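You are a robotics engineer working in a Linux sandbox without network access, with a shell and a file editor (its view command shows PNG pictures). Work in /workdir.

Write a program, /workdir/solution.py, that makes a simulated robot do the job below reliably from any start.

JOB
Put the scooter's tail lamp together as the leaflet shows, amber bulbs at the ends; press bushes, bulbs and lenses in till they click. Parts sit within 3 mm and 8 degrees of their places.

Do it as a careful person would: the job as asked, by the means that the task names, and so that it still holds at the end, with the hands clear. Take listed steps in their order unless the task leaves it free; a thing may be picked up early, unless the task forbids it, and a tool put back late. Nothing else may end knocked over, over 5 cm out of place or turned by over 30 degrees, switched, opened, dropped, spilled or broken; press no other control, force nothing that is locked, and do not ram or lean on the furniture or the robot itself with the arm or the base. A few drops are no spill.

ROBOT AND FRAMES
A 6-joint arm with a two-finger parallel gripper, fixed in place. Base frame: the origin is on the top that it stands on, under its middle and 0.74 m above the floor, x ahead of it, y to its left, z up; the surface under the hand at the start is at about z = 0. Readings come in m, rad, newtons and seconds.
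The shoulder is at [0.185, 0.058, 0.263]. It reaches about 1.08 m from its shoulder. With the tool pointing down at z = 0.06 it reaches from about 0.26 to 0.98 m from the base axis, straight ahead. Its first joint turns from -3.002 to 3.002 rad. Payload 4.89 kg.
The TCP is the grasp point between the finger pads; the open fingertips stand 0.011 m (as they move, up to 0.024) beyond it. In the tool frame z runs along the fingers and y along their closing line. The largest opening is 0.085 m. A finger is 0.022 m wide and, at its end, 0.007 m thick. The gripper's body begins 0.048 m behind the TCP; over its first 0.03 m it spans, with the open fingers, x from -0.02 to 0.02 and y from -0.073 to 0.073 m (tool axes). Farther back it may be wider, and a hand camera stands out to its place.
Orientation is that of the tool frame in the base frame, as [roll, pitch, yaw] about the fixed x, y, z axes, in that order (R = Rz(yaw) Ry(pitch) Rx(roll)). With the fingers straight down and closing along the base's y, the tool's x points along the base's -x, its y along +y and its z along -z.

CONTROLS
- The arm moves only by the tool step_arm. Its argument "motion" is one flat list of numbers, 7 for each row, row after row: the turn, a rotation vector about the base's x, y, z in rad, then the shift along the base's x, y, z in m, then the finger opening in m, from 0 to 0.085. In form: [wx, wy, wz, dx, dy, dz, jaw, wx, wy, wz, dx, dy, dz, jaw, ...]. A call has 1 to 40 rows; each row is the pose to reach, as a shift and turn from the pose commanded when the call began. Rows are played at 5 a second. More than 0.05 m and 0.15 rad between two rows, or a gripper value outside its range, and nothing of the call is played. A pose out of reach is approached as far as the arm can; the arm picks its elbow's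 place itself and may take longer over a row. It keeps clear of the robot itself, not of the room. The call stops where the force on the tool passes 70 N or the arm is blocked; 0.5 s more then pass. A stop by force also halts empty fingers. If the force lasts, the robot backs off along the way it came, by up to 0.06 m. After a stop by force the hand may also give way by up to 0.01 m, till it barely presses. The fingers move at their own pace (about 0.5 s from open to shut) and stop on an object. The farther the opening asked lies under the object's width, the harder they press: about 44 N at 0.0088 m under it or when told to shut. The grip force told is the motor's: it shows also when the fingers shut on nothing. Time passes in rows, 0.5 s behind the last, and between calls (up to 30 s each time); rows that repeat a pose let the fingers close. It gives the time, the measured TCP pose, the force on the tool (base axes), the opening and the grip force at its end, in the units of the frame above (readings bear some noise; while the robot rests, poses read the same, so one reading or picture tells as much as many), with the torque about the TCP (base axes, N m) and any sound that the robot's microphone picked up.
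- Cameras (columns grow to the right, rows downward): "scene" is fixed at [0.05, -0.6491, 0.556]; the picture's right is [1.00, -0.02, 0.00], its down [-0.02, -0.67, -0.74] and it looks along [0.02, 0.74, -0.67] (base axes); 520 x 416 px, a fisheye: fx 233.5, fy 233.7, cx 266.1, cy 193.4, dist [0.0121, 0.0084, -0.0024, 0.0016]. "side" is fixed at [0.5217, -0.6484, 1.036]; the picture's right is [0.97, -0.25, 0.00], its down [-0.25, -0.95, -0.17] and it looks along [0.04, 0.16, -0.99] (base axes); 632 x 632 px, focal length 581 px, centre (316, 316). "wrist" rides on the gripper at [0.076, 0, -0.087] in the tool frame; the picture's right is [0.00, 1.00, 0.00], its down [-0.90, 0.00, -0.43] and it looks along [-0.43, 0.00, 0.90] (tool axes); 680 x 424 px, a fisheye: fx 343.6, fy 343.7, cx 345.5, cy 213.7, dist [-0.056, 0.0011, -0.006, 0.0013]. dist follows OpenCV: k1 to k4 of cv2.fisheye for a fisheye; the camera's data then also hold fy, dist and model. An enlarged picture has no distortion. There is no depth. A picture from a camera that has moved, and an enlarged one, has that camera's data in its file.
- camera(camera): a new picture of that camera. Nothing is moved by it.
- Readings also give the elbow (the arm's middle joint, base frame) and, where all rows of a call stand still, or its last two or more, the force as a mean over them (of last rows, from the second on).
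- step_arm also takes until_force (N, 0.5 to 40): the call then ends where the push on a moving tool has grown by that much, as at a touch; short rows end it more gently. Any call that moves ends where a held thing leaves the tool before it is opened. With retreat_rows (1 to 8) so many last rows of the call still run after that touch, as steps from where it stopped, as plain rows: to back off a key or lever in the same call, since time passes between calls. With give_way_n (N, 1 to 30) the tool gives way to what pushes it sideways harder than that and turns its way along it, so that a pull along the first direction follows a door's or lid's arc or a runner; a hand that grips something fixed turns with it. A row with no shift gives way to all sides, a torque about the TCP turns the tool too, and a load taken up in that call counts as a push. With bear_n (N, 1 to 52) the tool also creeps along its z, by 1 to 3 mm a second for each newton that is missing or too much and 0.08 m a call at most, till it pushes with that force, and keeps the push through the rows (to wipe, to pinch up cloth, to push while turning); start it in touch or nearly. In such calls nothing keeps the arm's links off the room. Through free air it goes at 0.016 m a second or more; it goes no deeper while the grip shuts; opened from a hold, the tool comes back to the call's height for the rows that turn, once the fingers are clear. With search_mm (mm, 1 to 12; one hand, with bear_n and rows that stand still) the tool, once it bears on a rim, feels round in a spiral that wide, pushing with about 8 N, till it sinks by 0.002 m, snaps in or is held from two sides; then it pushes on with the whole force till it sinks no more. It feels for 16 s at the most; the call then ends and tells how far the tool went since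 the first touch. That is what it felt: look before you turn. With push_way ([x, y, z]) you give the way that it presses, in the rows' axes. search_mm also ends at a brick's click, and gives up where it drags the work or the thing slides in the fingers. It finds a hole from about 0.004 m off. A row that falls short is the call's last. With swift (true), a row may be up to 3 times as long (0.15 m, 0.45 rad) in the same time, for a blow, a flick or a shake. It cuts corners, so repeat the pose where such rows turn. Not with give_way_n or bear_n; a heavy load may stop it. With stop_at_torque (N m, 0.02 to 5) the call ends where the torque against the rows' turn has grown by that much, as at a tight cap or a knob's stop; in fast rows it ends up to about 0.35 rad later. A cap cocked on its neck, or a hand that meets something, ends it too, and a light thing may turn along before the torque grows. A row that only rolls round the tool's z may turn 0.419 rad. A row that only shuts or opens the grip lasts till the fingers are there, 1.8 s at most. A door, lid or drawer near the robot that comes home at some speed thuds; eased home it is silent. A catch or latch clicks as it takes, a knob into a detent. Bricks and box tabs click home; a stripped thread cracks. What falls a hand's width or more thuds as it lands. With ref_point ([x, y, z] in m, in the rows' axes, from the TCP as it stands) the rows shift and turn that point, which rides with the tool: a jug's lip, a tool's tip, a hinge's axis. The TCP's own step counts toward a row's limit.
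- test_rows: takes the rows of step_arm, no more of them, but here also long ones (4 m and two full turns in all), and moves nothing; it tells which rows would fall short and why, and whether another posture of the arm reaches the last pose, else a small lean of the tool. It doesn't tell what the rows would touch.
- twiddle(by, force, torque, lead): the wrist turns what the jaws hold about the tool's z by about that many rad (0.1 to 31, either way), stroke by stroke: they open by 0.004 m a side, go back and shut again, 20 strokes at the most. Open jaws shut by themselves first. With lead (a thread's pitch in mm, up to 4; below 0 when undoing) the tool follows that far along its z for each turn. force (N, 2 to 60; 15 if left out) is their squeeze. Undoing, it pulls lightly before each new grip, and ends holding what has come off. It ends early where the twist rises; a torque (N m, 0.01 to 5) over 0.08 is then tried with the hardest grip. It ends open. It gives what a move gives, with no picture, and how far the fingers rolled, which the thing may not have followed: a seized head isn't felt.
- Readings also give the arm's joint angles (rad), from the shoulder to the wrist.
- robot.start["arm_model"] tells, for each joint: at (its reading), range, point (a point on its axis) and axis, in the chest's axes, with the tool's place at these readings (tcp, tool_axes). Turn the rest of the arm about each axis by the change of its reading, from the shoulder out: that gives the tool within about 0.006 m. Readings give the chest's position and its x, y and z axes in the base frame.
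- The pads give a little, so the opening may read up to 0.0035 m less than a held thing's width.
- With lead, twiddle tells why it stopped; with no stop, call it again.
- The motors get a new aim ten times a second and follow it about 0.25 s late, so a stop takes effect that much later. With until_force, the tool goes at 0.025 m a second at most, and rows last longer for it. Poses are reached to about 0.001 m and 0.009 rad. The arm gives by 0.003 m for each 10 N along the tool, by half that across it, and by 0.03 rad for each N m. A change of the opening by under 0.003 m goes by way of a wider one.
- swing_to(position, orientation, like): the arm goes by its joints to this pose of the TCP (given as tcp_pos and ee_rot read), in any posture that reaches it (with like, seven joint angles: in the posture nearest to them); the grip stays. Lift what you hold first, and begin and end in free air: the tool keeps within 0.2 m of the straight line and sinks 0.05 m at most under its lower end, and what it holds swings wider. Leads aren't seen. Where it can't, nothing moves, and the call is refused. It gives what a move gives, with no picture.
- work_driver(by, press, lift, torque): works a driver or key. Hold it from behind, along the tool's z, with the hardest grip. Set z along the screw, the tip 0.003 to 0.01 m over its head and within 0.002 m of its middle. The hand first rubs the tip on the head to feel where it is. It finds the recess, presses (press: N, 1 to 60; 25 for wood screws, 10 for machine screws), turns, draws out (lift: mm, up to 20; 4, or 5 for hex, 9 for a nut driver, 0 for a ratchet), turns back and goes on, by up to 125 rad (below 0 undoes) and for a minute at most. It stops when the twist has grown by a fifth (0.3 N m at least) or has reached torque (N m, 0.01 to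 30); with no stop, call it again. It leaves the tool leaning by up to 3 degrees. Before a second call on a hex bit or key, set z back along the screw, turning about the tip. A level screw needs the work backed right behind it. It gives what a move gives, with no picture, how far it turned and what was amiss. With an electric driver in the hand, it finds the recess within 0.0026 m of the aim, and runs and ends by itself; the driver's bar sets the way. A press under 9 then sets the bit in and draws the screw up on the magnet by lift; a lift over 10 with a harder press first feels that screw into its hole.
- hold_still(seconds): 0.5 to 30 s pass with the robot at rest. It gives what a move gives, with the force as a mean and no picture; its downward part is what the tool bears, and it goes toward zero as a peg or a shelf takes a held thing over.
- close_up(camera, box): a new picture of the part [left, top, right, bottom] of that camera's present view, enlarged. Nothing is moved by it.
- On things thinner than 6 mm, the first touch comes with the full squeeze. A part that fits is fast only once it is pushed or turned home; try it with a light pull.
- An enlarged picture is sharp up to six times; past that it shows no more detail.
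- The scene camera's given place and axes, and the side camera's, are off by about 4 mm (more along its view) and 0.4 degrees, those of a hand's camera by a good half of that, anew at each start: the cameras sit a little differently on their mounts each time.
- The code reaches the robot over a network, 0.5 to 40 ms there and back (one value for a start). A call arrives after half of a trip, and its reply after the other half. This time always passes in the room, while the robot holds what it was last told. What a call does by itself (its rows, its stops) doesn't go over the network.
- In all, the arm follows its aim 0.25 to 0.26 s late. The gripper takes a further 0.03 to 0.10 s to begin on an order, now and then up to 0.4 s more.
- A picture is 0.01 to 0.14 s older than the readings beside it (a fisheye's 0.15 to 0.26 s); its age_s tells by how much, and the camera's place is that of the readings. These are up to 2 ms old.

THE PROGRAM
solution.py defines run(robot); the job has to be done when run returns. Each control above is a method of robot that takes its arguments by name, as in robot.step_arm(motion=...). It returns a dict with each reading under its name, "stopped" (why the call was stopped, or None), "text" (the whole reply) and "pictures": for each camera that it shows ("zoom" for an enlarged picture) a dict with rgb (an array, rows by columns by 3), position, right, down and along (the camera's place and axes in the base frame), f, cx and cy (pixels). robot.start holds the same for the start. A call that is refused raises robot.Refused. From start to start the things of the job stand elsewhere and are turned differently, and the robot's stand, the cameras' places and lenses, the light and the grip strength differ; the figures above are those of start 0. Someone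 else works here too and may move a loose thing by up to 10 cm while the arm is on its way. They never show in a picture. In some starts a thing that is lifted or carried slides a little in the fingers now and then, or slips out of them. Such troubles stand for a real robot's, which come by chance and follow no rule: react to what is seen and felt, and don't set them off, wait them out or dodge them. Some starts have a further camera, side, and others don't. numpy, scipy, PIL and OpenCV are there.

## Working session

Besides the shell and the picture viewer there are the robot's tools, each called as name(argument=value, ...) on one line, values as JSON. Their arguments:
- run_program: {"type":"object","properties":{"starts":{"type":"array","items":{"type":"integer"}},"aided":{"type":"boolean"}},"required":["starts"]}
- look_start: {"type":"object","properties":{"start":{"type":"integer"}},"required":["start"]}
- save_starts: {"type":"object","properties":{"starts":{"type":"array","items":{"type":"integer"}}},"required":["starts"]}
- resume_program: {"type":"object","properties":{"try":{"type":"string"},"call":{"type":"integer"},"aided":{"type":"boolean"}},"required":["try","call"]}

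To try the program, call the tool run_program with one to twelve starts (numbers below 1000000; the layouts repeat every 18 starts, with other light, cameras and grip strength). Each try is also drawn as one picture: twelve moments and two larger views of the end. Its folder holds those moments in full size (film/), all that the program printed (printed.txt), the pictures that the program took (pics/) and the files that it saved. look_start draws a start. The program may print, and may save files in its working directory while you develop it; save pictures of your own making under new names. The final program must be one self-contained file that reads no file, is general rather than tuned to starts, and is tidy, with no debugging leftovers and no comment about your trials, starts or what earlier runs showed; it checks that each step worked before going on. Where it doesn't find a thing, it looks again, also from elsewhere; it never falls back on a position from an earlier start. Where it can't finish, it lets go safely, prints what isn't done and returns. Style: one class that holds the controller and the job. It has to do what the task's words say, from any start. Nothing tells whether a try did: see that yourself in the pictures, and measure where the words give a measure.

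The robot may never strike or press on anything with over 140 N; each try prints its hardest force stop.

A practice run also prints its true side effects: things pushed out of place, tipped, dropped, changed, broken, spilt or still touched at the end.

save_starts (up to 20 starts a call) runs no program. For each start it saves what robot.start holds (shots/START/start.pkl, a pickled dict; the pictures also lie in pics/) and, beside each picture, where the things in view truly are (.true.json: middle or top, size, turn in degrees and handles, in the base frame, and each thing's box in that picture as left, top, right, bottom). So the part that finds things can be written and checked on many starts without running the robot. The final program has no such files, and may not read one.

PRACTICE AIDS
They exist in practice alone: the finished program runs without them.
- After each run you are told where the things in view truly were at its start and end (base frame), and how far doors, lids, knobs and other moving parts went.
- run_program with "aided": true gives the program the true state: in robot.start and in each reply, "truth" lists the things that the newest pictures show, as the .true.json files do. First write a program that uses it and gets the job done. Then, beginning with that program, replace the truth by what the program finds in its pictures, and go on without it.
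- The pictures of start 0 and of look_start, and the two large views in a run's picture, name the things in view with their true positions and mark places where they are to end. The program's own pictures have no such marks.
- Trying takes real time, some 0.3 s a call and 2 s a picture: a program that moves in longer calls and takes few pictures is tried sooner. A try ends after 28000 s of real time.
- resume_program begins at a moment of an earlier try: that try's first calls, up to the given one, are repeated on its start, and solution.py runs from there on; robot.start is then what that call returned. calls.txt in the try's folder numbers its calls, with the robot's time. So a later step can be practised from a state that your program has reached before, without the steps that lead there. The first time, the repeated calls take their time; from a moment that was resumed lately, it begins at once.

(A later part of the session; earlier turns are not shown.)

```bash
cd /workdir && cat src/00_head.py src/10_geometry.py src/15_kinds.py
```

```text
"""Puts a scooter's tail lamp together: bushes, reflectors, bulbs, seals and lenses, in the leaflet's order.

All looking is done with the wrist camera. Once the lamp is found, everything is reckoned in the lamp's
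frame: the origin is on the bench under its middle, x runs along it and y points to its lugs.
Lengths are in metres, angles in radians, forces in newtons.
"""
import itertools
from collections import namedtuple
from contextlib import suppress
from types import SimpleNamespace as Record

import cv2
import numpy as np
from scipy.optimize import least_squares
from scipy.spatial.transform import Rotation

# The housing, in the lamp's frame.
SOCKETS, SOCKET_TOP, SOCKET_BORE, SOCKET_WIDTH = (-0.081, -0.02, 0.02, 0.081), 0.034, 0.0092, 0.0147
LUGS, LUG_Y, LUG_TOP = (-0.062, 0.062), 0.047, 0.023
COLLAR_TOP, WELL_FLOOR, WELL_HALF, LONG_WELL_HALF = 0.04, 0.02, 0.024, 0.042

# The fingers' largest opening.
WIDEST = 0.085


# ---------------------------------------------------------------- geometry

UP = np.array([0.0, 0.0, 1.0])
DOWNWARD = np.diag([-1.0, 1.0, -1.0])


def wrap(angle, period=2 * np.pi):
    return (angle + period / 2) % period - period / 2


def norm(vectors):
    return np.linalg.norm(vectors, axis=-1)


def unit(vectors):
    return vectors / (norm(vectors)[..., None] + 1e-12)


def apart(first, second):
    """The distance between points or poses as seen from above."""
    return norm(first[..., :2] - second[..., :2])


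def changed(record, **fields):
    return Record(**{**vars(record), **fields})


def about_z(angle):
    c, s = np.cos(angle), np.sin(angle)
    return np.array([[c, -s, 0.0], [s, c, 0.0], [0.0, 0.0, 1.0]])


def about_y(angle):
    c, s = np.cos(angle), np.sin(angle)
    return np.array([[c, 0.0, s], [0.0, 1.0, 0.0], [-s, 0.0, c]])


def turn(rotvec):
    return Rotation.from_rotvec(rotvec).as_matrix()


def turn_between(first, second):
    return Rotation.from_matrix(second @ first.T).as_rotvec()


def tool_axes(poses):
    """A pose is x, y, z, heading, lean and roll. The camera faces the heading; a lean tips the fingers that way too."""
    matrices = Rotation.from_euler("ZYX", np.reshape(poses, (-1, 6))[:, 3:] * [1, -1, 1]).as_matrix() @ DOWNWARD
    return matrices.reshape(*np.shape(poses)[:-1], 3, 3)


def pose_of(position, axes):
    x, y, z = (axes @ DOWNWARD).T
    return np.r_[position, np.arctan2(x[1], x[0]), np.arcsin(x[2].clip(-1, 1)), np.arctan2(y[2], z[2])]


def in_tool_frames(poses, points):
    """Where points that ride with the tool are at each of several poses."""
    return points @ tool_axes(poses).transpose(0, 2, 1) + poses[:, None, :3]


def shifted(poses, shift):
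    return poses + np.r_[shift, 0, 0, 0]


def raised(poses, height):
    return shifted(poses, UP * height)


def drawn_back(pose, height):
    """The pose taken up by a height, square to the fingers' closing line."""
    across = tool_axes(pose)[:, 1]
    way = UP - across[2] * across
    return shifted(pose, way * height / way[2])


def poses_over(places, height, headings, lean=0.0):
    """Poses at one height and lean over several places."""
    return np.column_stack(np.broadcast_arrays(places[:, 0], places[:, 1], height, headings, lean, 0.0))


def steps(start, end, length, angle=0.135):
    """Poses along a straight move, the start left out."""
    way = end - start
    count = int(np.ceil(max(norm(way[:3]) / length, norm(way[3:]) / angle, 1)))
    return start + way * np.arange(1, count + 1)[:, None] / count


def steps_through(bends, length, angle):
    return np.vstack([steps(start, end, length, angle) for start, end in zip(bends, bends[1:])])


def ranked(options, costs, usable):
    """The usable options, cheapest first."""
    return options[usable][np.argsort(costs[usable])]


def ring(radius, z, count=32):
    angles = np.arange(count) * 2 * np.pi / count
    return np.stack([radius * np.cos(angles), radius * np.sin(angles), np.full(count, z)], -1)


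def corners(length, width, z):
    return np.array([[x * length / 2, y * width / 2, z] for x, y in ((1, 1), (-1, 1), (-1, -1), (1, -1))])


def along_edges(points):
    """The points of a loop, with more put between them."""
    return np.concatenate([points + (np.roll(points, 1, 0) - points) * share for share in (0, 0.25, 0.5, 0.75)])


def fingertip(opening):
    """How far the fingertips stand beyond the TCP; they swing on parallel links."""
    return np.sqrt(0.0575 ** 2 - (opening / 2 - 0.0057) ** 2) - 0.033


def finger_points(opening):
    """Points on the outside of the finger at +y, in the tool frame."""
    sections = ((0.0, 0.011, 0.0075), (0.008, 0.011, 0.0075), (0.016, 0.011, 0.009), (0.026, 0.011, 0.012),
                (0.036, 0.0135, 0.016), (0.045, 0.0195, 0.031), (0.057, 0.0195, 0.033))
    return np.array([[x * half, opening / 2 + y * thick, fingertip(opening) - back]
                     for back, half, thick in sections for x in (-1, -0.33, 0.33, 1) for y in (0, 1)])


def hand_balls(opening):
    """The fingers and the rest of the hand as balls (x, y, z, radius) in the tool frame."""
    balls = [(x, side * y, z, 0) for x, y, z in finger_points(opening) for side in (-1, 1)]
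    balls += [(0, 0, z, 0.045) for z in np.arange(-0.095, -0.2, -0.025)] + [(0, 0, -0.242, 0.066)]
    balls += [(x, y, z, 0.012) for x in (-0.008, 0.008) for y in (-0.063, 0.063) for z in (-0.055, -0.072, -0.088)]
    balls += [(-0.054, y, z, 0.008) for y in (-0.017, 0, 0.017) for z in (-0.082, -0.1, -0.12)]
    balls += [(x, y, z, 0.009) for y in (-0.011, 0.011) for x, z in ((0.075, -0.084), (0.095, -0.094), (0.086, -0.115))]
    return np.array(balls)


# ---------------------------------------------------------------- the parts
# A part is a kind with a position (the middle of its foot) and axes. A kind's pieces are convex clouds of
# points as the camera sees them; with a `line` (a half width) it shows as a bright rim instead of a patch,
# and with a line of 0 as a mirror, whose edges may be brighter on either side.

def lathe(*profile):
    return np.concatenate([ring(radius, z, 24) for radius, z in profile])


def bush():
    head = lathe((0.009, 0.0086), (0.009, 0.0172), (0.0085, 0.0177))
    return Record(name="blue bush", family="bush", look="blue", size=(0.017, 0.017, 0.018), line=None,
                  pieces=[head, lathe((0.0049, 0), (0.0049, 0.0086))], seats=[(x, LUG_Y, 0.015) for x in LUGS])


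def reflector(name, length, places):
    underside = Record(look="pale", line=0, pieces=[corners(length - 0.012, 0.035, 0)])
    return Record(name=name, family="reflector", look="pale", size=(length, 0.047, 0.024), line=0.0008,
                  pieces=[corners(length - 0.0013, 0.0457, 0.024)], seats=[(x, 0, 0.02) for x in places],
                  underside=underside)


def bulb(name, look, radius, places):
    profile = ((0.6, 0.0125), (0.89, 0.018), (0.99, 0.0215), (1, 0.024), (0.96, 0.0275), (0.78, 0.031), (0.36, 0.0335))
    glass = lathe(*[(radius * share, z) for share, z in profile])
    return Record(name=name, family="bulb", look=look, size=(0.017, 0.017, 0.033), line=None,
                  pieces=[glass, lathe((0.0045, 0), (0.0045, 0.012))], seats=[(x, 0, 0.0235) for x in places])


def seal(name, length, places):
    return Record(name=name, family="seal", look="pale", size=(length, 0.059, 0.003), line=0.0015,
                  pieces=[corners(length - 0.0028, 0.0562, 0.0033)], seats=[(x, 0, 0.034) for x in places])


def lens(name, look, length, places):
    sections = [corners(length - inset - a, 0.058 - inset - b, z) for a, b in ((0, 0.003), (0.003, 0))
                for inset, z in ((0.0006, 0), (0.0006, 0.0242), (0.0028, 0.027))]
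    return Record(name=name, family="lens", look=look, size=(length, 0.058, 0.027), line=None,
                  pieces=[np.concatenate(sections)], seats=[(x, 0, 0.037) for x in places])


# The kinds, in the order in which they go in.
ENDS = (SOCKETS[0], SOCKETS[-1])
KINDS = [bush(),
         reflector("square reflector", 0.047, ENDS), reflector("long reflector", 0.083, [0]),
         bulb("amber bulb", "amber", 0.0085, ENDS), bulb("clear bulb", "pale", 0.0087, SOCKETS[1:3]),
         seal("square seal", 0.059, ENDS), seal("long seal", 0.095, [0]),
         lens("amber lens", "amber", 0.058, ENDS), lens("red lens", "red", 0.094, [0])]


# For each family: the height on the part that the pads take, how far the tips reach past that, how far the fingers
# are told to close under its width, the heights of its foot while it is looked at over its seat, on first touching
# that and when it is let go, the push, and whether it clicks.
Handling = namedtuple("Handling", "height depth squeeze hover rim release push clicks")
HANDLING = {
    "bush": Handling(0.013, 0.0033, 0.008, 0.035, LUG_TOP, 0.015, 10, True),
    "reflector": Handling(0.022, 0.01, 0.008, 0.056, SOCKET_TOP, 0.0255, 8, False),
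    "bulb": Handling(0.023, 0.005, 0.005, 0.056, SOCKET_TOP, 0.0235, 8, True),
    "seal": Handling(0.0015, 0.0045, 0.004, 0.07, COLLAR_TOP, 0.034, 6, False),
    "lens": Handling(0.016, 0.006, 0.008, 0.07, COLLAR_TOP, 0.037, 12, True),
}

# How far from upright a round part lies once it has fallen over.
LYING = {"bush": (np.pi / 2, 1.08), "bulb": (1.39, 1.55)}
# The tilts at which a part may be let go where the hand cannot turn it upright at once: on its side, tipped far
# enough to fall there, or still overturned.
HALFWAY = {"bush": (np.pi / 2, 1.87), "bulb": (1.39, 1.69), "reflector": (1.4, 1.7, np.pi)}
# The leans of the hand that are tried where it cannot grip from straight above.
LEANS = [0] + [sign * lean for lean in (0.2, 0.35, 0.5, 0.62, 0.7, 0.785, 0.9) for sign in (1, -1)]


def is_round(kind):
    return kind.family in ("bush", "bulb")


def is_square(kind):
    return kind.size[0] == kind.size[1]


def is_upright(part):
    return part.axes[2, 2] > 0.97


def hides_rim(part):
    """Whether a part is a reflector that has turned over, so that its underside shows instead."""
    return part.kind.family == "reflector" and part.axes[2, 2] < -0.4


def face_of(part):
    return part.kind.underside if hides_rim(part) else part.kind


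def placed(part, points):
    return points @ part.axes.T + part.position


def middle_of(part):
    return placed(part, UP * part.kind.size[2] / 2)


def moved(part, change):
    """The part shifted by change[:3] and turned about its middle by change[3:]."""
    spin, middle = turn(change[3:]), middle_of(part)
    return changed(part, position=middle + change[:3] + spin @ (part.position - middle), axes=spin @ part.axes)


def body_of(part):
    """Points that enclose a part."""
    length, width, height = part.kind.size
    if is_round(part.kind):
        return placed(part, np.concatenate(part.kind.pieces).clip(None, height))
    below = [(0.012, 0), (0, 0.017)] if part.kind.family == "reflector" else [(0, 0)]
    sections = [corners(length - inset, width - inset, z) for inset, z in below + [(0, height)]]
    return placed(part, np.concatenate(sections))


def bottom_of(part):
    return body_of(part)[:, 2].min()


def top_of(part):
    return body_of(part)[:, 2].max()


def is_on_bench(part):
    return bottom_of(part) < 0.003


def is_on_rest(part):
    return part.kind.family == "seal" and is_upright(part) and 0.004 < part.position[2] < 0.016


def is_over_lamp(point):
    return abs(point[0]) < 0.113 and abs(point[1]) < 0.031


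def is_in_well(part):
    return is_round(part.kind) and is_over_lamp(middle_of(part)) and bottom_of(part) < COLLAR_TOP


def height_of(part):
    """How far a part's lowest point is over the bench, or over the floor of the well that it has fallen into."""
    return bottom_of(part) - WELL_FLOOR * is_in_well(part)


def clearance_in_wells(points, seated=()):
    """The exact gaps between points and the wells' walls, floors and sockets, with what is seated there."""
    x, y, z = np.moveaxis(points, -1, 0)
    to_wall = np.maximum(LONG_WELL_HALF - abs(x), WELL_HALF - abs(abs(x) - SOCKETS[-1]))
    to_wall = np.minimum(to_wall, WELL_HALF - abs(y))
    rim = max([top_of(part) for part in seated if part.kind.family == "reflector"], default=COLLAR_TOP)
    to_wall += 0.001 * (z > SOCKET_TOP) if rim == COLLAR_TOP else np.interp(z, (WELL_FLOOR, rim), (-0.007, -0.002))
    posts = [(place, SOCKET_WIDTH / 2, SOCKET_TOP) for place in SOCKETS]
    posts += [(part.position[0], 0.009, top_of(part)) for part in seated if part.kind.family == "bulb"]
    to_posts = [np.maximum(np.hypot(x - place, y) - radius, z - top) for place, radius, top in posts]
    return np.minimum.reduce([np.maximum(to_wall, z - rim), z - WELL_FLOOR, *to_posts])


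def is_home(part, ideal):
    askew = turn_between(ideal.axes, part.axes)
    askew[2] = 0 if is_round(part.kind) else wrap(askew[2], np.pi / 2 if is_square(part.kind) else np.pi)
    most_off, most_askew = (0.0028, 0.08) if part.kind.family == "seal" else (0.0021, 0.045)
    return norm(middle_of(part) - middle_of(ideal)) < most_off and norm(askew) < most_askew


def seen_from(pose, part):
    """A part's place in the tool frame."""
    axes = tool_axes(pose)
    return Record(kind=part.kind, position=(part.position - pose[:3]) @ axes, axes=axes.T @ part.axes)


def carried_at(pose, held):
    """Where a part that is given in the tool frame is with the tool at a pose."""
    axes = tool_axes(pose)
    return Record(kind=held.kind, position=pose[:3] + axes @ held.position, axes=axes @ held.axes)


def squared_up(held):
    """The same part in the tool frame, with its y along the fingers' closing line as far as its symmetry allows."""
    z, lines = held.axes[:, 2], held.axes.T[0 if is_square(held.kind) else 1:2]
    ways = [np.array([0, 1, 0]) - z[1] * z] if is_round(held.kind) else [*lines, *-lines]
    y = unit(max(ways, key=lambda way: way[1]))
    return Record(kind=held.kind, position=held.position, axes=np.stack([np.cross(y, z), y, z], -1))


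def holds_on(part, span, plain):
    """The ways to set the pads across a span of a part (its whole width, or one side of its rim), as
    (x, y, z, heading, roll, skew, cost). The skew is the part of the roll that does not follow the part's own slope;
    plain ways have no roll."""
    kind = part.kind
    middle = placed(part, UP * (HANDLING[kind.family].height + 0.002 * min(part.axes[2, 2], 0)))
    if is_round(kind) and abs(part.axes[2, 2]) >= 0.97:
        return [(*middle, heading, 0, 0, 0) for heading in np.arange(24) * np.pi / 12]
    if is_round(kind):
        headings = np.arctan2(part.axes[1, 2], part.axes[0, 2]) + np.array([0, np.pi])
        return [(*middle, way + off, 0, 0, 8 * abs(off)) for way in headings for off in (0, 0.3, -0.3, 0.6, -0.6)]
    holds, skews = [], [0] if plain else [0, 0.1, -0.1]
    for axis in (0, 1) if span < kind.size[1] or (is_square(kind) and not is_on_rest(part)) else (1,):
        line, aside = part.axes[:, axis], (kind.size[axis] - span) / 2
        holds += [(*middle + side * line, np.arctan2(-x, y), 0 if plain else np.arcsin(z) + skew, skew, 20 * abs(skew))
                  for x, y, z in (line, -line) for side in {aside, -aside} for skew in skews]
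    return holds


def nips_on(part, axes):
    """The ways to nip a round part with as little as the corners of the pads, for one orientation of the tool.
    Gives the places between the fingertips, the widths that are caught, and how unsure the holds are."""
    rings = [piece.reshape(-1, 24, 3) for piece in part.kind.pieces]
    skin = np.concatenate([np.linspace(a, b, 7) for piece in rings for a, b in zip(piece, piece[1:])]).reshape(-1, 3)
    x, y, z = ((placed(part, skin) - middle_of(part)) @ axes).T
    aside, depth = np.mgrid[-24:25, -16:9].reshape(2, -1, 1) / 1000
    overlap = np.minimum(0.011 - abs(x - aside), depth - z)
    reach, inner, innermost = (np.array([np.where(overlap > margin, side * y, -1).max(1) for side in (1, -1)])
                               for margin in (0, 0.002, 0.0035))
    contacts = [(overlap > 0) & (side * y > far[:, None] - 0.0005) for side, far in zip((1, -1), reach)]
    first, second = (touch @ np.column_stack([x, z]) / (touch.sum(1)[:, None] + 1e-9) for touch in contacts)
    spans = reach.sum(0)
    slope, skew = (reach - inner).max(0) / 0.002, norm(first - second) / spans.clip(0.001)
    doubt = slope + 2 * skew + np.minimum((reach - innermost).max(0) / 0.007, 0.8)
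    tips = middle_of(part) + np.column_stack([aside, (reach[0] - reach[1]) / 2, depth]) @ axes.T
    holding = (spans > 0.006) & (slope < 0.8) & (skew < 0.45)
    return tips[holding], spans[holding], doubt[holding]


def pinched(part):
    """Where a part that is given in the tool frame ends up once the pads have centred it and squared its sides."""
    height, z = HANDLING[part.kind.family].height, part.axes[:, 2]
    contact = placed(part, UP * height) * [1, 0, 1]
    z = z if part.kind.family == "bulb" else unit(z * [1, 0, 1])
    y = unit([0, 1, 0] - z[1] * z)
    return Record(kind=part.kind, position=contact - z * height, axes=np.stack([np.cross(y, z), y, z], -1))


def pose_holding(held, position, heading, tilt=0.0):
    """The tool's pose that has a held part's foot at a position, tilted toward the heading."""
    axes = about_z(heading) @ about_y(tilt) @ held.axes.T
    return pose_of(position - axes @ held.position, axes)


def resting_pose(held, span):
    """The cost of setting a held part down, as upright as the hand allows, and the tool's pose for doing so at
    the origin."""
    balls = hand_balls(span)
    options = []
    for tilt in [0] + [sign * angle for angle in HALFWAY.get(held.kind.family, ()) for sign in (1, -1)]:
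        pose = pose_holding(held, np.zeros(3), 0.0, tilt)
        pose[2] -= bottom_of(carried_at(pose, held))
        drop = max(0.0008 - (in_tool_frames(pose[None], balls[:, :3])[0, :, 2] - balls[:, 3]).min(), 0)
        harmless = 0.012 if held.kind.family == "seal" else 0.006 if tilt else 0.0005
        if drop <= harmless and tool_axes(pose)[2, 2] < -0.53:
            options.append((3 * abs(tilt) + 500 * drop + abs(pose[4]), raised(pose, drop)))
    return min(options, key=lambda option: option[0], default=(np.inf, None))
```

```bash
cd /workdir && sed -n 1,430p src/60_job.py
```

```text
# ---------------------------------------------------------------- the controller and the job

class Setback(Exception):
    """A step went wrong in a way that calls for a new look and another attempt."""


class Lost(Setback):
    """Something was not found although it was looked for everywhere."""


class Hemmed(Setback):
    """No clear way leads from where the hand is."""


class LampAssembler:
    """Drives the arm, keeps track of the bench and the parts, and does the job."""

    # The camera's distance for measuring a part and for searching.
    NEAR, FAR = 0.19, 0.31

    def __init__(self, robot):
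        self.robot = robot
        self.origin, self.frame, self.mount_error = np.zeros(3), np.eye(3), np.zeros(6)
        self.jaw, self.held, self.span, self.squeeze, self.clicks = WIDEST, None, None, None, 0
        self.loose, self.seated, self.failed_grasps = [], [], []
        self.last_seen, self.dropped_at = None, None
        self.tint, self.signs, self.bench, self.layers = None, None, None, None
        self.read(robot.start)

        model = robot.start["arm_model"]
        points, axes = np.array(model["point"]), np.array(model["axis"])
        links = [norm(np.cross(points[j] - points[i], axes[i])) for i, j in ((1, 3), (3, 4))]
        self.arm = Record(shoulder=robot.start["chest position"] + points[0], stretch=sum(links),
                          offset=(points[6] - points[0]) @ axes[1], wrist=abs((points[6] - points[5]) @ axes[5]),
                          hand=abs((model["tcp"] - points[5]) @ axes[6]))
        view = self.view_of(robot.start, "wrist")
        self.camera = Record(position=(view.position - view.tcp) @ view.tool, axes=view.axes @ view.tool, f=view.f,
                             centre=view.centre, dist=view.dist, size=np.array(view.rgb.shape[1::-1]))

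    # ------------------------------------------------------------ the arm

    def read(self, reply):
        self.reply = reply
        axes = self.frame.T @ Rotation.from_euler("xyz", reply["ee_rot"]).as_matrix()
        self.pose = pose_of((reply["tcp_pos"] - self.origin) @ self.frame, axes)

    def shoulder(self):
        return (self.arm.shoulder - self.origin) @ self.frame

    def posture(self, poses, spare=1.0):
        """For tool poses: whether the arm reaches them with some to spare, its first and last joint, and its wrist."""
        arm, axes, shoulder = self.arm, tool_axes(poses), self.shoulder()
        centre = poses[..., :3] - arm.hand * axes[..., 2] - shoulder
        radius = np.hypot(centre[..., 0], centre[..., 1])
        first = np.arctan2(centre[..., 1], centre[..., 0]) - np.arcsin(np.minimum(arm.offset / radius, 1))
        across = np.stack([-np.sin(first), np.cos(first), np.zeros_like(first)], -1)
        link = unit(np.cross(axes[..., 2], across))
        wrist = centre - arm.wrist * link - arm.offset * across
        last = np.arctan2((np.cross(axes[..., 0], link) * axes[..., 2]).sum(-1), -(link * axes[..., 0]).sum(-1))
        span = norm(wrist)
        reached = (radius > 0.24 + 0.01 * spare) & (abs(last) < 3 - 0.1 * spare)
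        reached &= (span > 0.154 + 0.004 * spare) & (span < arm.stretch - 0.003 - 0.003 * spare)
        return Record(reached=reached, first=first, last=last, wrist=wrist + shoulder)

    def room(self, poses, opening, held=None, spare=1.0, with_tips=True):
        """The least gap that the hand, the wrist and a held part have at each pose; -1 where it is out of reach."""
        balls = hand_balls(opening)
        balls = balls[with_tips | (balls[:, 2] < 0)]
        if held:
            points = along_edges(body_of(held)[::5 if is_round(held.kind) else 1])
            balls = np.concatenate([balls, np.pad(points, ((0, 0), (0, 1)))])
        posture = self.posture(poses, spare)
        gaps = np.full(len(poses), -1.0)
        if posture.reached.any():
            poses, wrist = poses[posture.reached], posture.wrist[posture.reached]
            hand = clearance(self.layers, in_tool_frames(poses, balls[:, :3])) - balls[:, 3]
            gaps[posture.reached] = np.minimum(hand.min(1), clearance(self.layers[:-1], wrist[None])[0] - 0.085)
        return gaps

    def wrist_turn(self, poses):
        return abs(self.posture(poses).last - self.reply["joint angles"][-1])

    def unwound(self, goal):
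        """The goal with its heading counted the way round that the last joint can turn."""
        here, there = self.posture(self.pose), self.posture(goal)
        expected = wrap(there.first - here.first) - (there.last - self.reply["joint angles"][-1])
        return np.r_[goal[:3], self.pose[3] + expected + wrap(goal[3] - self.pose[3] - expected), goal[4:]]

    def motion_to(self, poses):
        """The rows that lead through poses; their turns count on past half a revolution."""
        axes, spin, rows = tool_axes(self.pose), np.zeros(3), []
        for pose in poses:
            short = turn_between(axes, tool_axes(pose))
            spin = min(short, short - 2 * np.pi * unit(short), key=lambda way: norm(way - spin))
            rows += [*self.frame @ spin, *self.frame @ (pose - self.pose)[:3], self.jaw]
        return [float(value) for value in rows]

    def play(self, poses, **options):
        """Moves through poses and counts the clicks that are heard. Gives the reason if the move was stopped."""
        for first in range(0, len(poses), 20):
            if first and norm((poses[first - 1] - self.pose)[:3]) > 0.008:
                return "the arm fell short"
            self.read(self.robot.step_arm(motion=self.motion_to(poses[first:first + 20]), **options))
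            self.debug_move(options)  #D
            heard = self.reply.get("heard", "")
            self.clicks += heard.count("snap") - heard.count("pop")
            if self.reply["stopped"]:
                return self.reply["stopped"]
        return None

    def stay(self, rows, **options):
        return self.play([self.pose] * rows, **options)

    def line(self, goal, length=0.04, **options):
        goal = np.r_[goal[:3], self.pose[3] + wrap(goal[3] - self.pose[3]), goal[4:]]
        return self.play(np.vstack([steps(self.pose, goal, length), goal]), **options)

    def settle(self, goal, within=0.0006):
        for _ in range(3):
            if apart(goal, self.pose) > within or abs(goal[2] - self.pose[2]) > 1.5 * within:
                self.line(goal, 0.01)

    def rise(self, height):
        goal = raised(self.pose, height)
        for _ in range(2):
            if not self.line(goal, 0.008):
                break

    def set_jaw(self, opening):
        self.jaw = float(np.clip(opening, 0, WIDEST))
        self.stay(3)

    def route(self, goal, opening, above):
        """The bends of the lowest clear way to a goal: up, across (toward the lamp first, if need be) and down."""
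        ends = np.array([self.pose, self.unwound(goal)])
        balls = hand_balls(opening)
        beside_walls = sample(self.layers[-1], cells_of(in_tool_frames(ends, balls[:, :3]))) - balls[:, 3]
        needed = np.clip(beside_walls.min() - 0.002, -0.003, 0.005)
        for ceiling, inward in ((0.13, 0), (0.2, 0.1), (0.34, 0), (0.34, 0.1), (0.34, 0.25)):
            for height in np.arange(0.03, ceiling, 0.01):
                high = ends.copy()
                high[:, 2] = np.maximum(ends[:, 2] + [0, above], height)
                inner = high.copy()
                way = [0, -0.06] - high[:, :2]
                inner[:, :2] += unit(way) * np.minimum(norm(way), inward)[:, None]
                bends = [ends[0], high[0], inner[0], inner[1], high[1], ends[1]]
                poses = steps_through(bends[1:-1], 0.012, 0.1)
                if (self.posture(poses, 0).reached.all()
                        and self.room(raised(poses, -0.007), opening, self.held, 0).min() > needed):
                    tested = self.robot.test_rows(motion=self.motion_to(steps_through(bends, 0.1, 0.3)[-40:]))
                    if "fall short" not in tested["text"]:
                        return bends
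                    print("   falls short", goal.round(2), ceiling, inward, self.posture(np.array(bends)).last.round(2), tested["text"][:260])  #D
                    break
        return None

    def first_way(self, goals, opening, above=0.0):
        """Of goals in order of preference, the number of the first that a way leads to, and that way."""
        left = np.arange(len(goals))
        for _ in range(10):
            if len(left):
                bends = self.route(goals[left[0]], opening, above)
                if bends:
                    return left[0], bends
                left = left[norm(wrap(goals[left] - goals[left[0]]) * [8, 8, 8, 1, 2, 2]) > 0.35]
        raise Hemmed("there is no clear way")

    def back_off(self):
        """Takes the hand up and in over the lamp's front, where it is free to turn."""
        self.rise(max(0.2 - self.pose[2], 0))
        self.line(np.r_[0, -0.1, self.pose[2:]], 0.02)
        self.play(steps(self.pose, self.unwound(np.r_[self.pose[:3], 0, 0, 0]), 0.02))

    def travel(self, goals, opening=None):
        """Goes to the first of some poses that a way leads to; the fingers take a new opening once they have risen."""
        goals, opening = np.reshape(goals, (-1, 6)), self.jaw if opening is None else opening
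        number, bends = self.first_way(goals, opening)
        if opening != self.jaw:
            self.rise(bends[1][2] - self.pose[2])
            self.set_jaw(opening)
            bends = bends[1:]
        legs = [np.vstack([steps(a, b, 0.04 if apart(a, b) > 0.001 else 0.02), b])
                for a, b in zip(bends, bends[1:]) if norm(b - a) > 0.001]
        stopped = self.play(np.vstack(legs + [bends[-1]]))
        self.mind_grip()
        if stopped or norm((self.pose - bends[-1])[:3]) > 0.012:
            raise Setback("a move ended early")
        return goals[number]

    # ------------------------------------------------------------ looking

    def view_of(self, reply, name):
        picture = reply["pictures"][name]
        u, _, vt = np.linalg.svd(np.array([picture["right"], picture["down"], picture["along"]]))
        view = Record(rgb=picture["rgb"].astype(np.float32), position=(picture["position"] - self.origin) @ self.frame,
                      axes=u @ vt @ self.frame, f=np.array([picture["f"], picture.get("fy", picture["f"])]),
                      centre=np.array([picture["cx"], picture["cy"]]), dist=picture.get("dist"),
                      tcp=self.pose[:3], tool=tool_axes(self.pose), opening=self.reply["opening"])
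        self.debug_picture(reply, name, view)  #D
        return remounted(view, self.mount_error)

    def zoom(self, target, width):
        """An enlarged picture of about `width` around a point."""
        camera = self.camera
        local = (target - self.pose[:3]) @ tool_axes(self.pose)
        half = min(camera.f[0] * np.arctan(width / 2 / norm(local - camera.position)), camera.size.min() / 2)
        middle = np.clip(project(camera, local), half, camera.size - half)
        box = np.r_[middle - half, middle + half].tolist()
        view = self.view_of(self.robot.close_up(camera="wrist", box=box), "zoom")
        return view if self.tint is None else with_tones(view, self.tint)

    def viewpoints(self, target, distance, headings, pitches):
        """Poses whose camera looks at a target from a distance, its view pitched up from straight down."""
        camera = self.camera
        squint = np.arctan2(-camera.axes[2, 0], camera.axes[2, 2])
        poses = np.array([[0, 0, 0, heading, pitch - squint, 0] for heading in headings for pitch in pitches])
        poses[:, :3] = target - tool_axes(poses) @ (camera.position + distance * camera.axes[2])
        return poses

    def look_at(self, target, distance, width, others=()):
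        """A picture of a place from as nearly above as there is room for, and from well aside of other views."""
        headings, pitches, stretches = np.arange(24) * np.pi / 12, (0, 0.2, 0.45, 0.6, 0.8, 1.0), (1, 1.25, 1.6)
        poses = np.concatenate([self.viewpoints(target, distance * more, headings, pitches) for more in stretches])
        along = tool_axes(poses) @ self.camera.axes[2]
        cost = np.arccos(-along[:, 2].clip(-1, 1)) + 0.15 * self.wrist_turn(poses)
        cost += 2 * np.repeat(np.arange(len(stretches)), len(headings) * len(pitches))
        for other in others:
            cost += 8 * np.maximum(0.45 - np.arccos((along @ other.axes[2]).clip(-1, 1)), 0)
        self.travel(ranked(poses, cost, self.room(raised(poses, -0.008), WIDEST) > 0.008), WIDEST)
        view = self.zoom(target, width)
        self.signs += bench_signs(view)
        return view

    def pairs_of_views(self, target, width):
        """A close picture of a place from above, paired in turn with pictures from different sides."""
        views = [self.look_at(target, self.NEAR, width)]
        for _ in range(3):
            views.append(self.look_at(target, self.NEAR, width, views))
            yield [views[0], views[-1]]

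    def rechart(self, without=None):
        """Brings the heights up to date with what is known, leaving out the part that is being taken."""
        parts = self.loose + self.seated
        self.bench = chart(self.signs, parts)
        heights = self.bench.heights
        if without and without.kind.family == "bush" and without.position[2] > 0.003:
            heights = np.where(self.bench.wood, np.minimum(heights, REST_TOP), heights)
        heights = with_parts(heights, [part for part in parts if part is not without])
        self.layers = distance_layers(heights, self.bench.walls)

    # ------------------------------------------------------------ the lamp

    def swing(self, goal):
        self.play(np.vstack([steps(self.pose, self.unwound(goal), 0.04), goal, goal]))

    def over(self, target, distance, pitch):
        """The pose that looks down at a target from the robot's side."""
        return self.viewpoints(target, distance, [np.arctan2(*(target - self.arm.shoulder)[1::-1])], [pitch])[0]

    def scan(self):
        """Swings over the bench, high up, till a look from above bears out what seems to be the lamp.
        Gives its middle and yaw, and the wide pictures."""
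        def glance(goal, target):
            self.swing(goal)
            views.append(self.view_of(self.robot.camera(camera="wrist"), "wrist"))
            found = lamp_candidates(self.zoom(target, 0.65), target[:2] - 0.45, target[:2] + 0.45, 0.001)
            return [(middle, yaw) for _, middle, yaw in found if norm(middle - foot) < 0.9][:1]

        foot, views = self.arm.shoulder * [1, 1, 0], []
        headings = np.arange(-1.05, 1.1, 0.35) * (1 if self.pose[1] < foot[1] else -1)
        self.line(raised(self.pose, 0.36 - self.pose[2]))
        for distance in (0.72, 0.52, 0.9):
            for heading in headings:
                way = about_z(heading)[:, 0]
                lookout = np.r_[foot + 0.42 * way + 0.36 * UP, heading, distance - 0.62, 0]
                for place, _ in glance(lookout, foot + distance * way):
                    for middle, yaw in glance(self.over(place, 0.47, 0.25), place):
                        if norm(middle - place) < 0.07:
                            return middle, yaw, views
            headings = headings[::-1]
        raise Setback("the lamp was not found")

    def take_frame(self, middle, yaw, views):
        """Reckons from the lamp's frame from now on, and charts the bench anew from the views."""
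        turned = about_z(yaw)
        self.origin, self.frame = self.origin + self.frame @ middle, self.frame @ turned
        self.read(self.reply)
        for view in views:
            view.position, view.tcp = (view.position - middle) @ turned, (view.tcp - middle) @ turned
            view.axes, view.tool = view.axes @ turned, turned.T @ view.tool
        self.signs = sum(bench_signs(with_tones(view, self.tint)).astype(np.uint16) for view in views)
        self.rechart()

    def find_lamp(self):
        """Finds the lamp, then measures its place and the camera's mounting error from several sides."""
        middle, yaw, wide = self.scan()
        self.tint = bench_tint(wide[-1], middle)
        self.swing(self.over(middle + UP * SOCKET_TOP, 0.34, 0.3))
        close = [self.zoom(middle + UP * SOCKET_TOP, 0.3)]
        found = lamp_candidates(close[0], middle[:2] - 0.15, middle[:2] + 0.15, 0.0005)
        middle, yaw = found[0][1:] if found else (middle, yaw)
        self.take_frame(middle, facing_lugs(close[0], middle, yaw), wide + close)
        sides = ((1.57, 0.44, 0.19), (0.8, 0.8, 0.24), (0, 0.44, 0.22), (-1.57, 0.44, 0.19), (-2.3, 0.3, 0.22))
        for aside in (0, 0.4, -0.4):
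            for heading, pitch, distance in sides:
                poses = self.viewpoints(UP * SOCKET_TOP, distance, heading + aside + np.array([0, 0.3, -0.3]), [pitch])
                with suppress(Setback):
                    self.travel(poses[self.room(poses, WIDEST) > 0.012])
                    close.append(self.zoom(UP * SOCKET_TOP, 0.2))
            middle, yaw, error, misfit = calibrate(close, np.zeros(3), 0.0)
            print("LAMP", (self.origin + self.frame @ middle).round(4), np.degrees(yaw + np.arctan2(self.frame[1, 0], self.frame[0, 0])).round(2), (error * 1e3).round(1), round(misfit, 2), len(close))  #D
            if len(close) >= 5 and misfit < 1:
                self.mount_error = error
                self.take_frame(middle, yaw, [remounted(view, error) for view in wide + close])
                return
        raise Setback("the lamp could not be measured")

    # ------------------------------------------------------------ knowing where the parts are

    def wanted(self):
        return [kind for kind in KINDS if sum(part.kind is kind for part in self.seated) < len(kind.seats)]

    def forget(self, part):
        self.loose = [other for other in self.loose if other is not part]

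    def believe(self, part):
        """Takes a part into the list of loose ones, unless a better match lies in its way."""
        def overlaps(other):
            reach = 0.4 * sum(max(thing.kind.size[1], 0.022) for thing in (part, other))
            return apart(middle_of(part), middle_of(other)) < reach

        rivals = [other for other in self.loose if overlaps(other)]
        if all(other.score < part.score for other in rivals):
            self.loose = [other for other in self.loose if not overlaps(other)] + [part]

    def notice(self, view, around, radius):
        """Takes note of the wanted parts that a view shows on the bench."""
        for kind in self.wanted():
            for part, *_ in spot_parts(view, kind, around, radius):
                middle = middle_of(part)
                on_bench = sample(self.bench.bench.astype(np.float32), cells_of(middle)[None, None])[0, 0] > 0.5
                likely = part.score > (0.78 if kind.line else 0.5)
                if on_bench and likely and not is_over_lamp(middle) and not is_among(part, self.seated):
                    self.believe(part)

    def search(self, around, radius, kind=None, distance=FAR):
        """Looks over the bench within `radius` of a place: all of it, or till a part of the given kind shows."""
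        open_cells = (apart(GRID, around) < radius) & (abs(apart(GRID, self.shoulder()) - 0.66) < 0.46)
        known = [id(part) for part in self.loose]
        for _ in range(16):
            self.rechart()
            open_cells &= self.bench.in_front
            left = cv2.blur((open_cells & (self.bench.bench | self.bench.unseen)).astype(np.float32), (100, 100))
            if left.max() < 0.03 or any(part.kind is kind and id(part) not in known for part in self.loose):
                break
            worth = np.where(open_cells, left * (1 - 0.7 * apart(GRID, self.pose)), -1)
            target = GRID.reshape(-1, 3)[worth.argmax()].astype(float)
            open_cells &= norm(GRID - target) > 0.06
            try:
                view = self.look_at(target, distance, 0.45)
            except Setback:
                continue
            self.rechart()
            self.notice(view, target, 0.17)
            in_sight = sample(view.sight, project(view, GRID + UP * 0.012), 0.0) > 0.5
            open_cells &= ~(shaped(in_sight, cv2.MORPH_ERODE, 0.036) & (abs(GRID - target).max(-1) < 0.17))
        self.rechart()

    def examine(self, kind, around, radius):
        """Looks closely at a place from several sides. Gives the loose part of a kind that lies there, or None."""
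        for views in self.pairs_of_views(around, kind.size[0] + 2 * radius + 0.03):
            part = locate(kind, views, around, radius, self.seated)
            self.debug_part("examined", part, views)  #D
            if part:
                part = along_rest(views[0], part) if is_on_rest(part) else part
                part.score += 1
                self.believe(part)
                return part
        return None

    def examine_known(self, kind, near=None):
        """Examines the loose parts of a kind one by one, the likeliest first, and searches around any that is gone."""
        def promise(part):
            return min(part.score, 0.8) + 0.3 * part.axes[2, 2] - norm(middle_of(part) - self.pose[:3])

        def is_open(part):
            return (part.kind is kind and sum(norm(middle_of(part) - place) < 0.015 for place in empty) < 2
                    and (near is None or apart(middle_of(part), near) < 0.15))

        empty = []
        while len(empty) < 6 and any(map(is_open, self.loose)):
            self.rechart()
            guess = max(filter(is_open, self.loose), key=promise)
            self.forget(guess)
            yield self.examine(kind, middle_of(guess), 0.025)
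            empty.append(middle_of(guess))
            self.search(empty[-1], 0.15, kind)

    def looks_for(self, kind):
        """Looks ever more widely for a part of a kind, first for one that has just gone astray.
        Yields what each close look finds."""
        self.rechart()
        last = self.last_seen
        if last is not None and all(apart(middle_of(part), last) > 0.01 for part in self.loose):
            yield self.examine(kind, np.r_[last[:2], WOOD_TOP], 0.06)
            if abs(last[0]) < 0.15 and 0.02 < abs(last[1]) < 0.09:
                yield self.examine(kind, np.r_[last[0], 0, SOCKET_TOP], 0.06)
            self.search(last, 0.15, kind)
            yield from self.examine_known(kind, last)
        yield from self.examine_known(kind)
        self.search(np.zeros(3), 0.45, kind)
        yield from self.examine_known(kind)
        places = [] if self.dropped_at is None else ring(0.07, WOOD_TOP, 5) + self.dropped_at * [1, 1, 0]
        for place in [*places, *(np.array([x, 0, SOCKET_TOP]) for x in (ENDS[0], 0, ENDS[1]))]:
            with suppress(Hemmed):
                yield self.examine(kind, place, 0.06)
        self.search(np.zeros(3), 0.6, kind, 0.26)
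        yield from self.examine_known(kind)

    def find(self, kind):
        """A loose part of a kind with its exact pose."""
        part = next(filter(None, self.looks_for(kind)), None)
        if part is None:
            raise Lost(f"no {kind.name} was found")
        return part

    # ------------------------------------------------------------ taking hold

    def retry_cost(self, poses):
        return sum(3 * (norm(wrap(poses - failed) * [8, 8, 8, 1, 1, 1]) < 0.3) for failed in self.failed_grasps)
```

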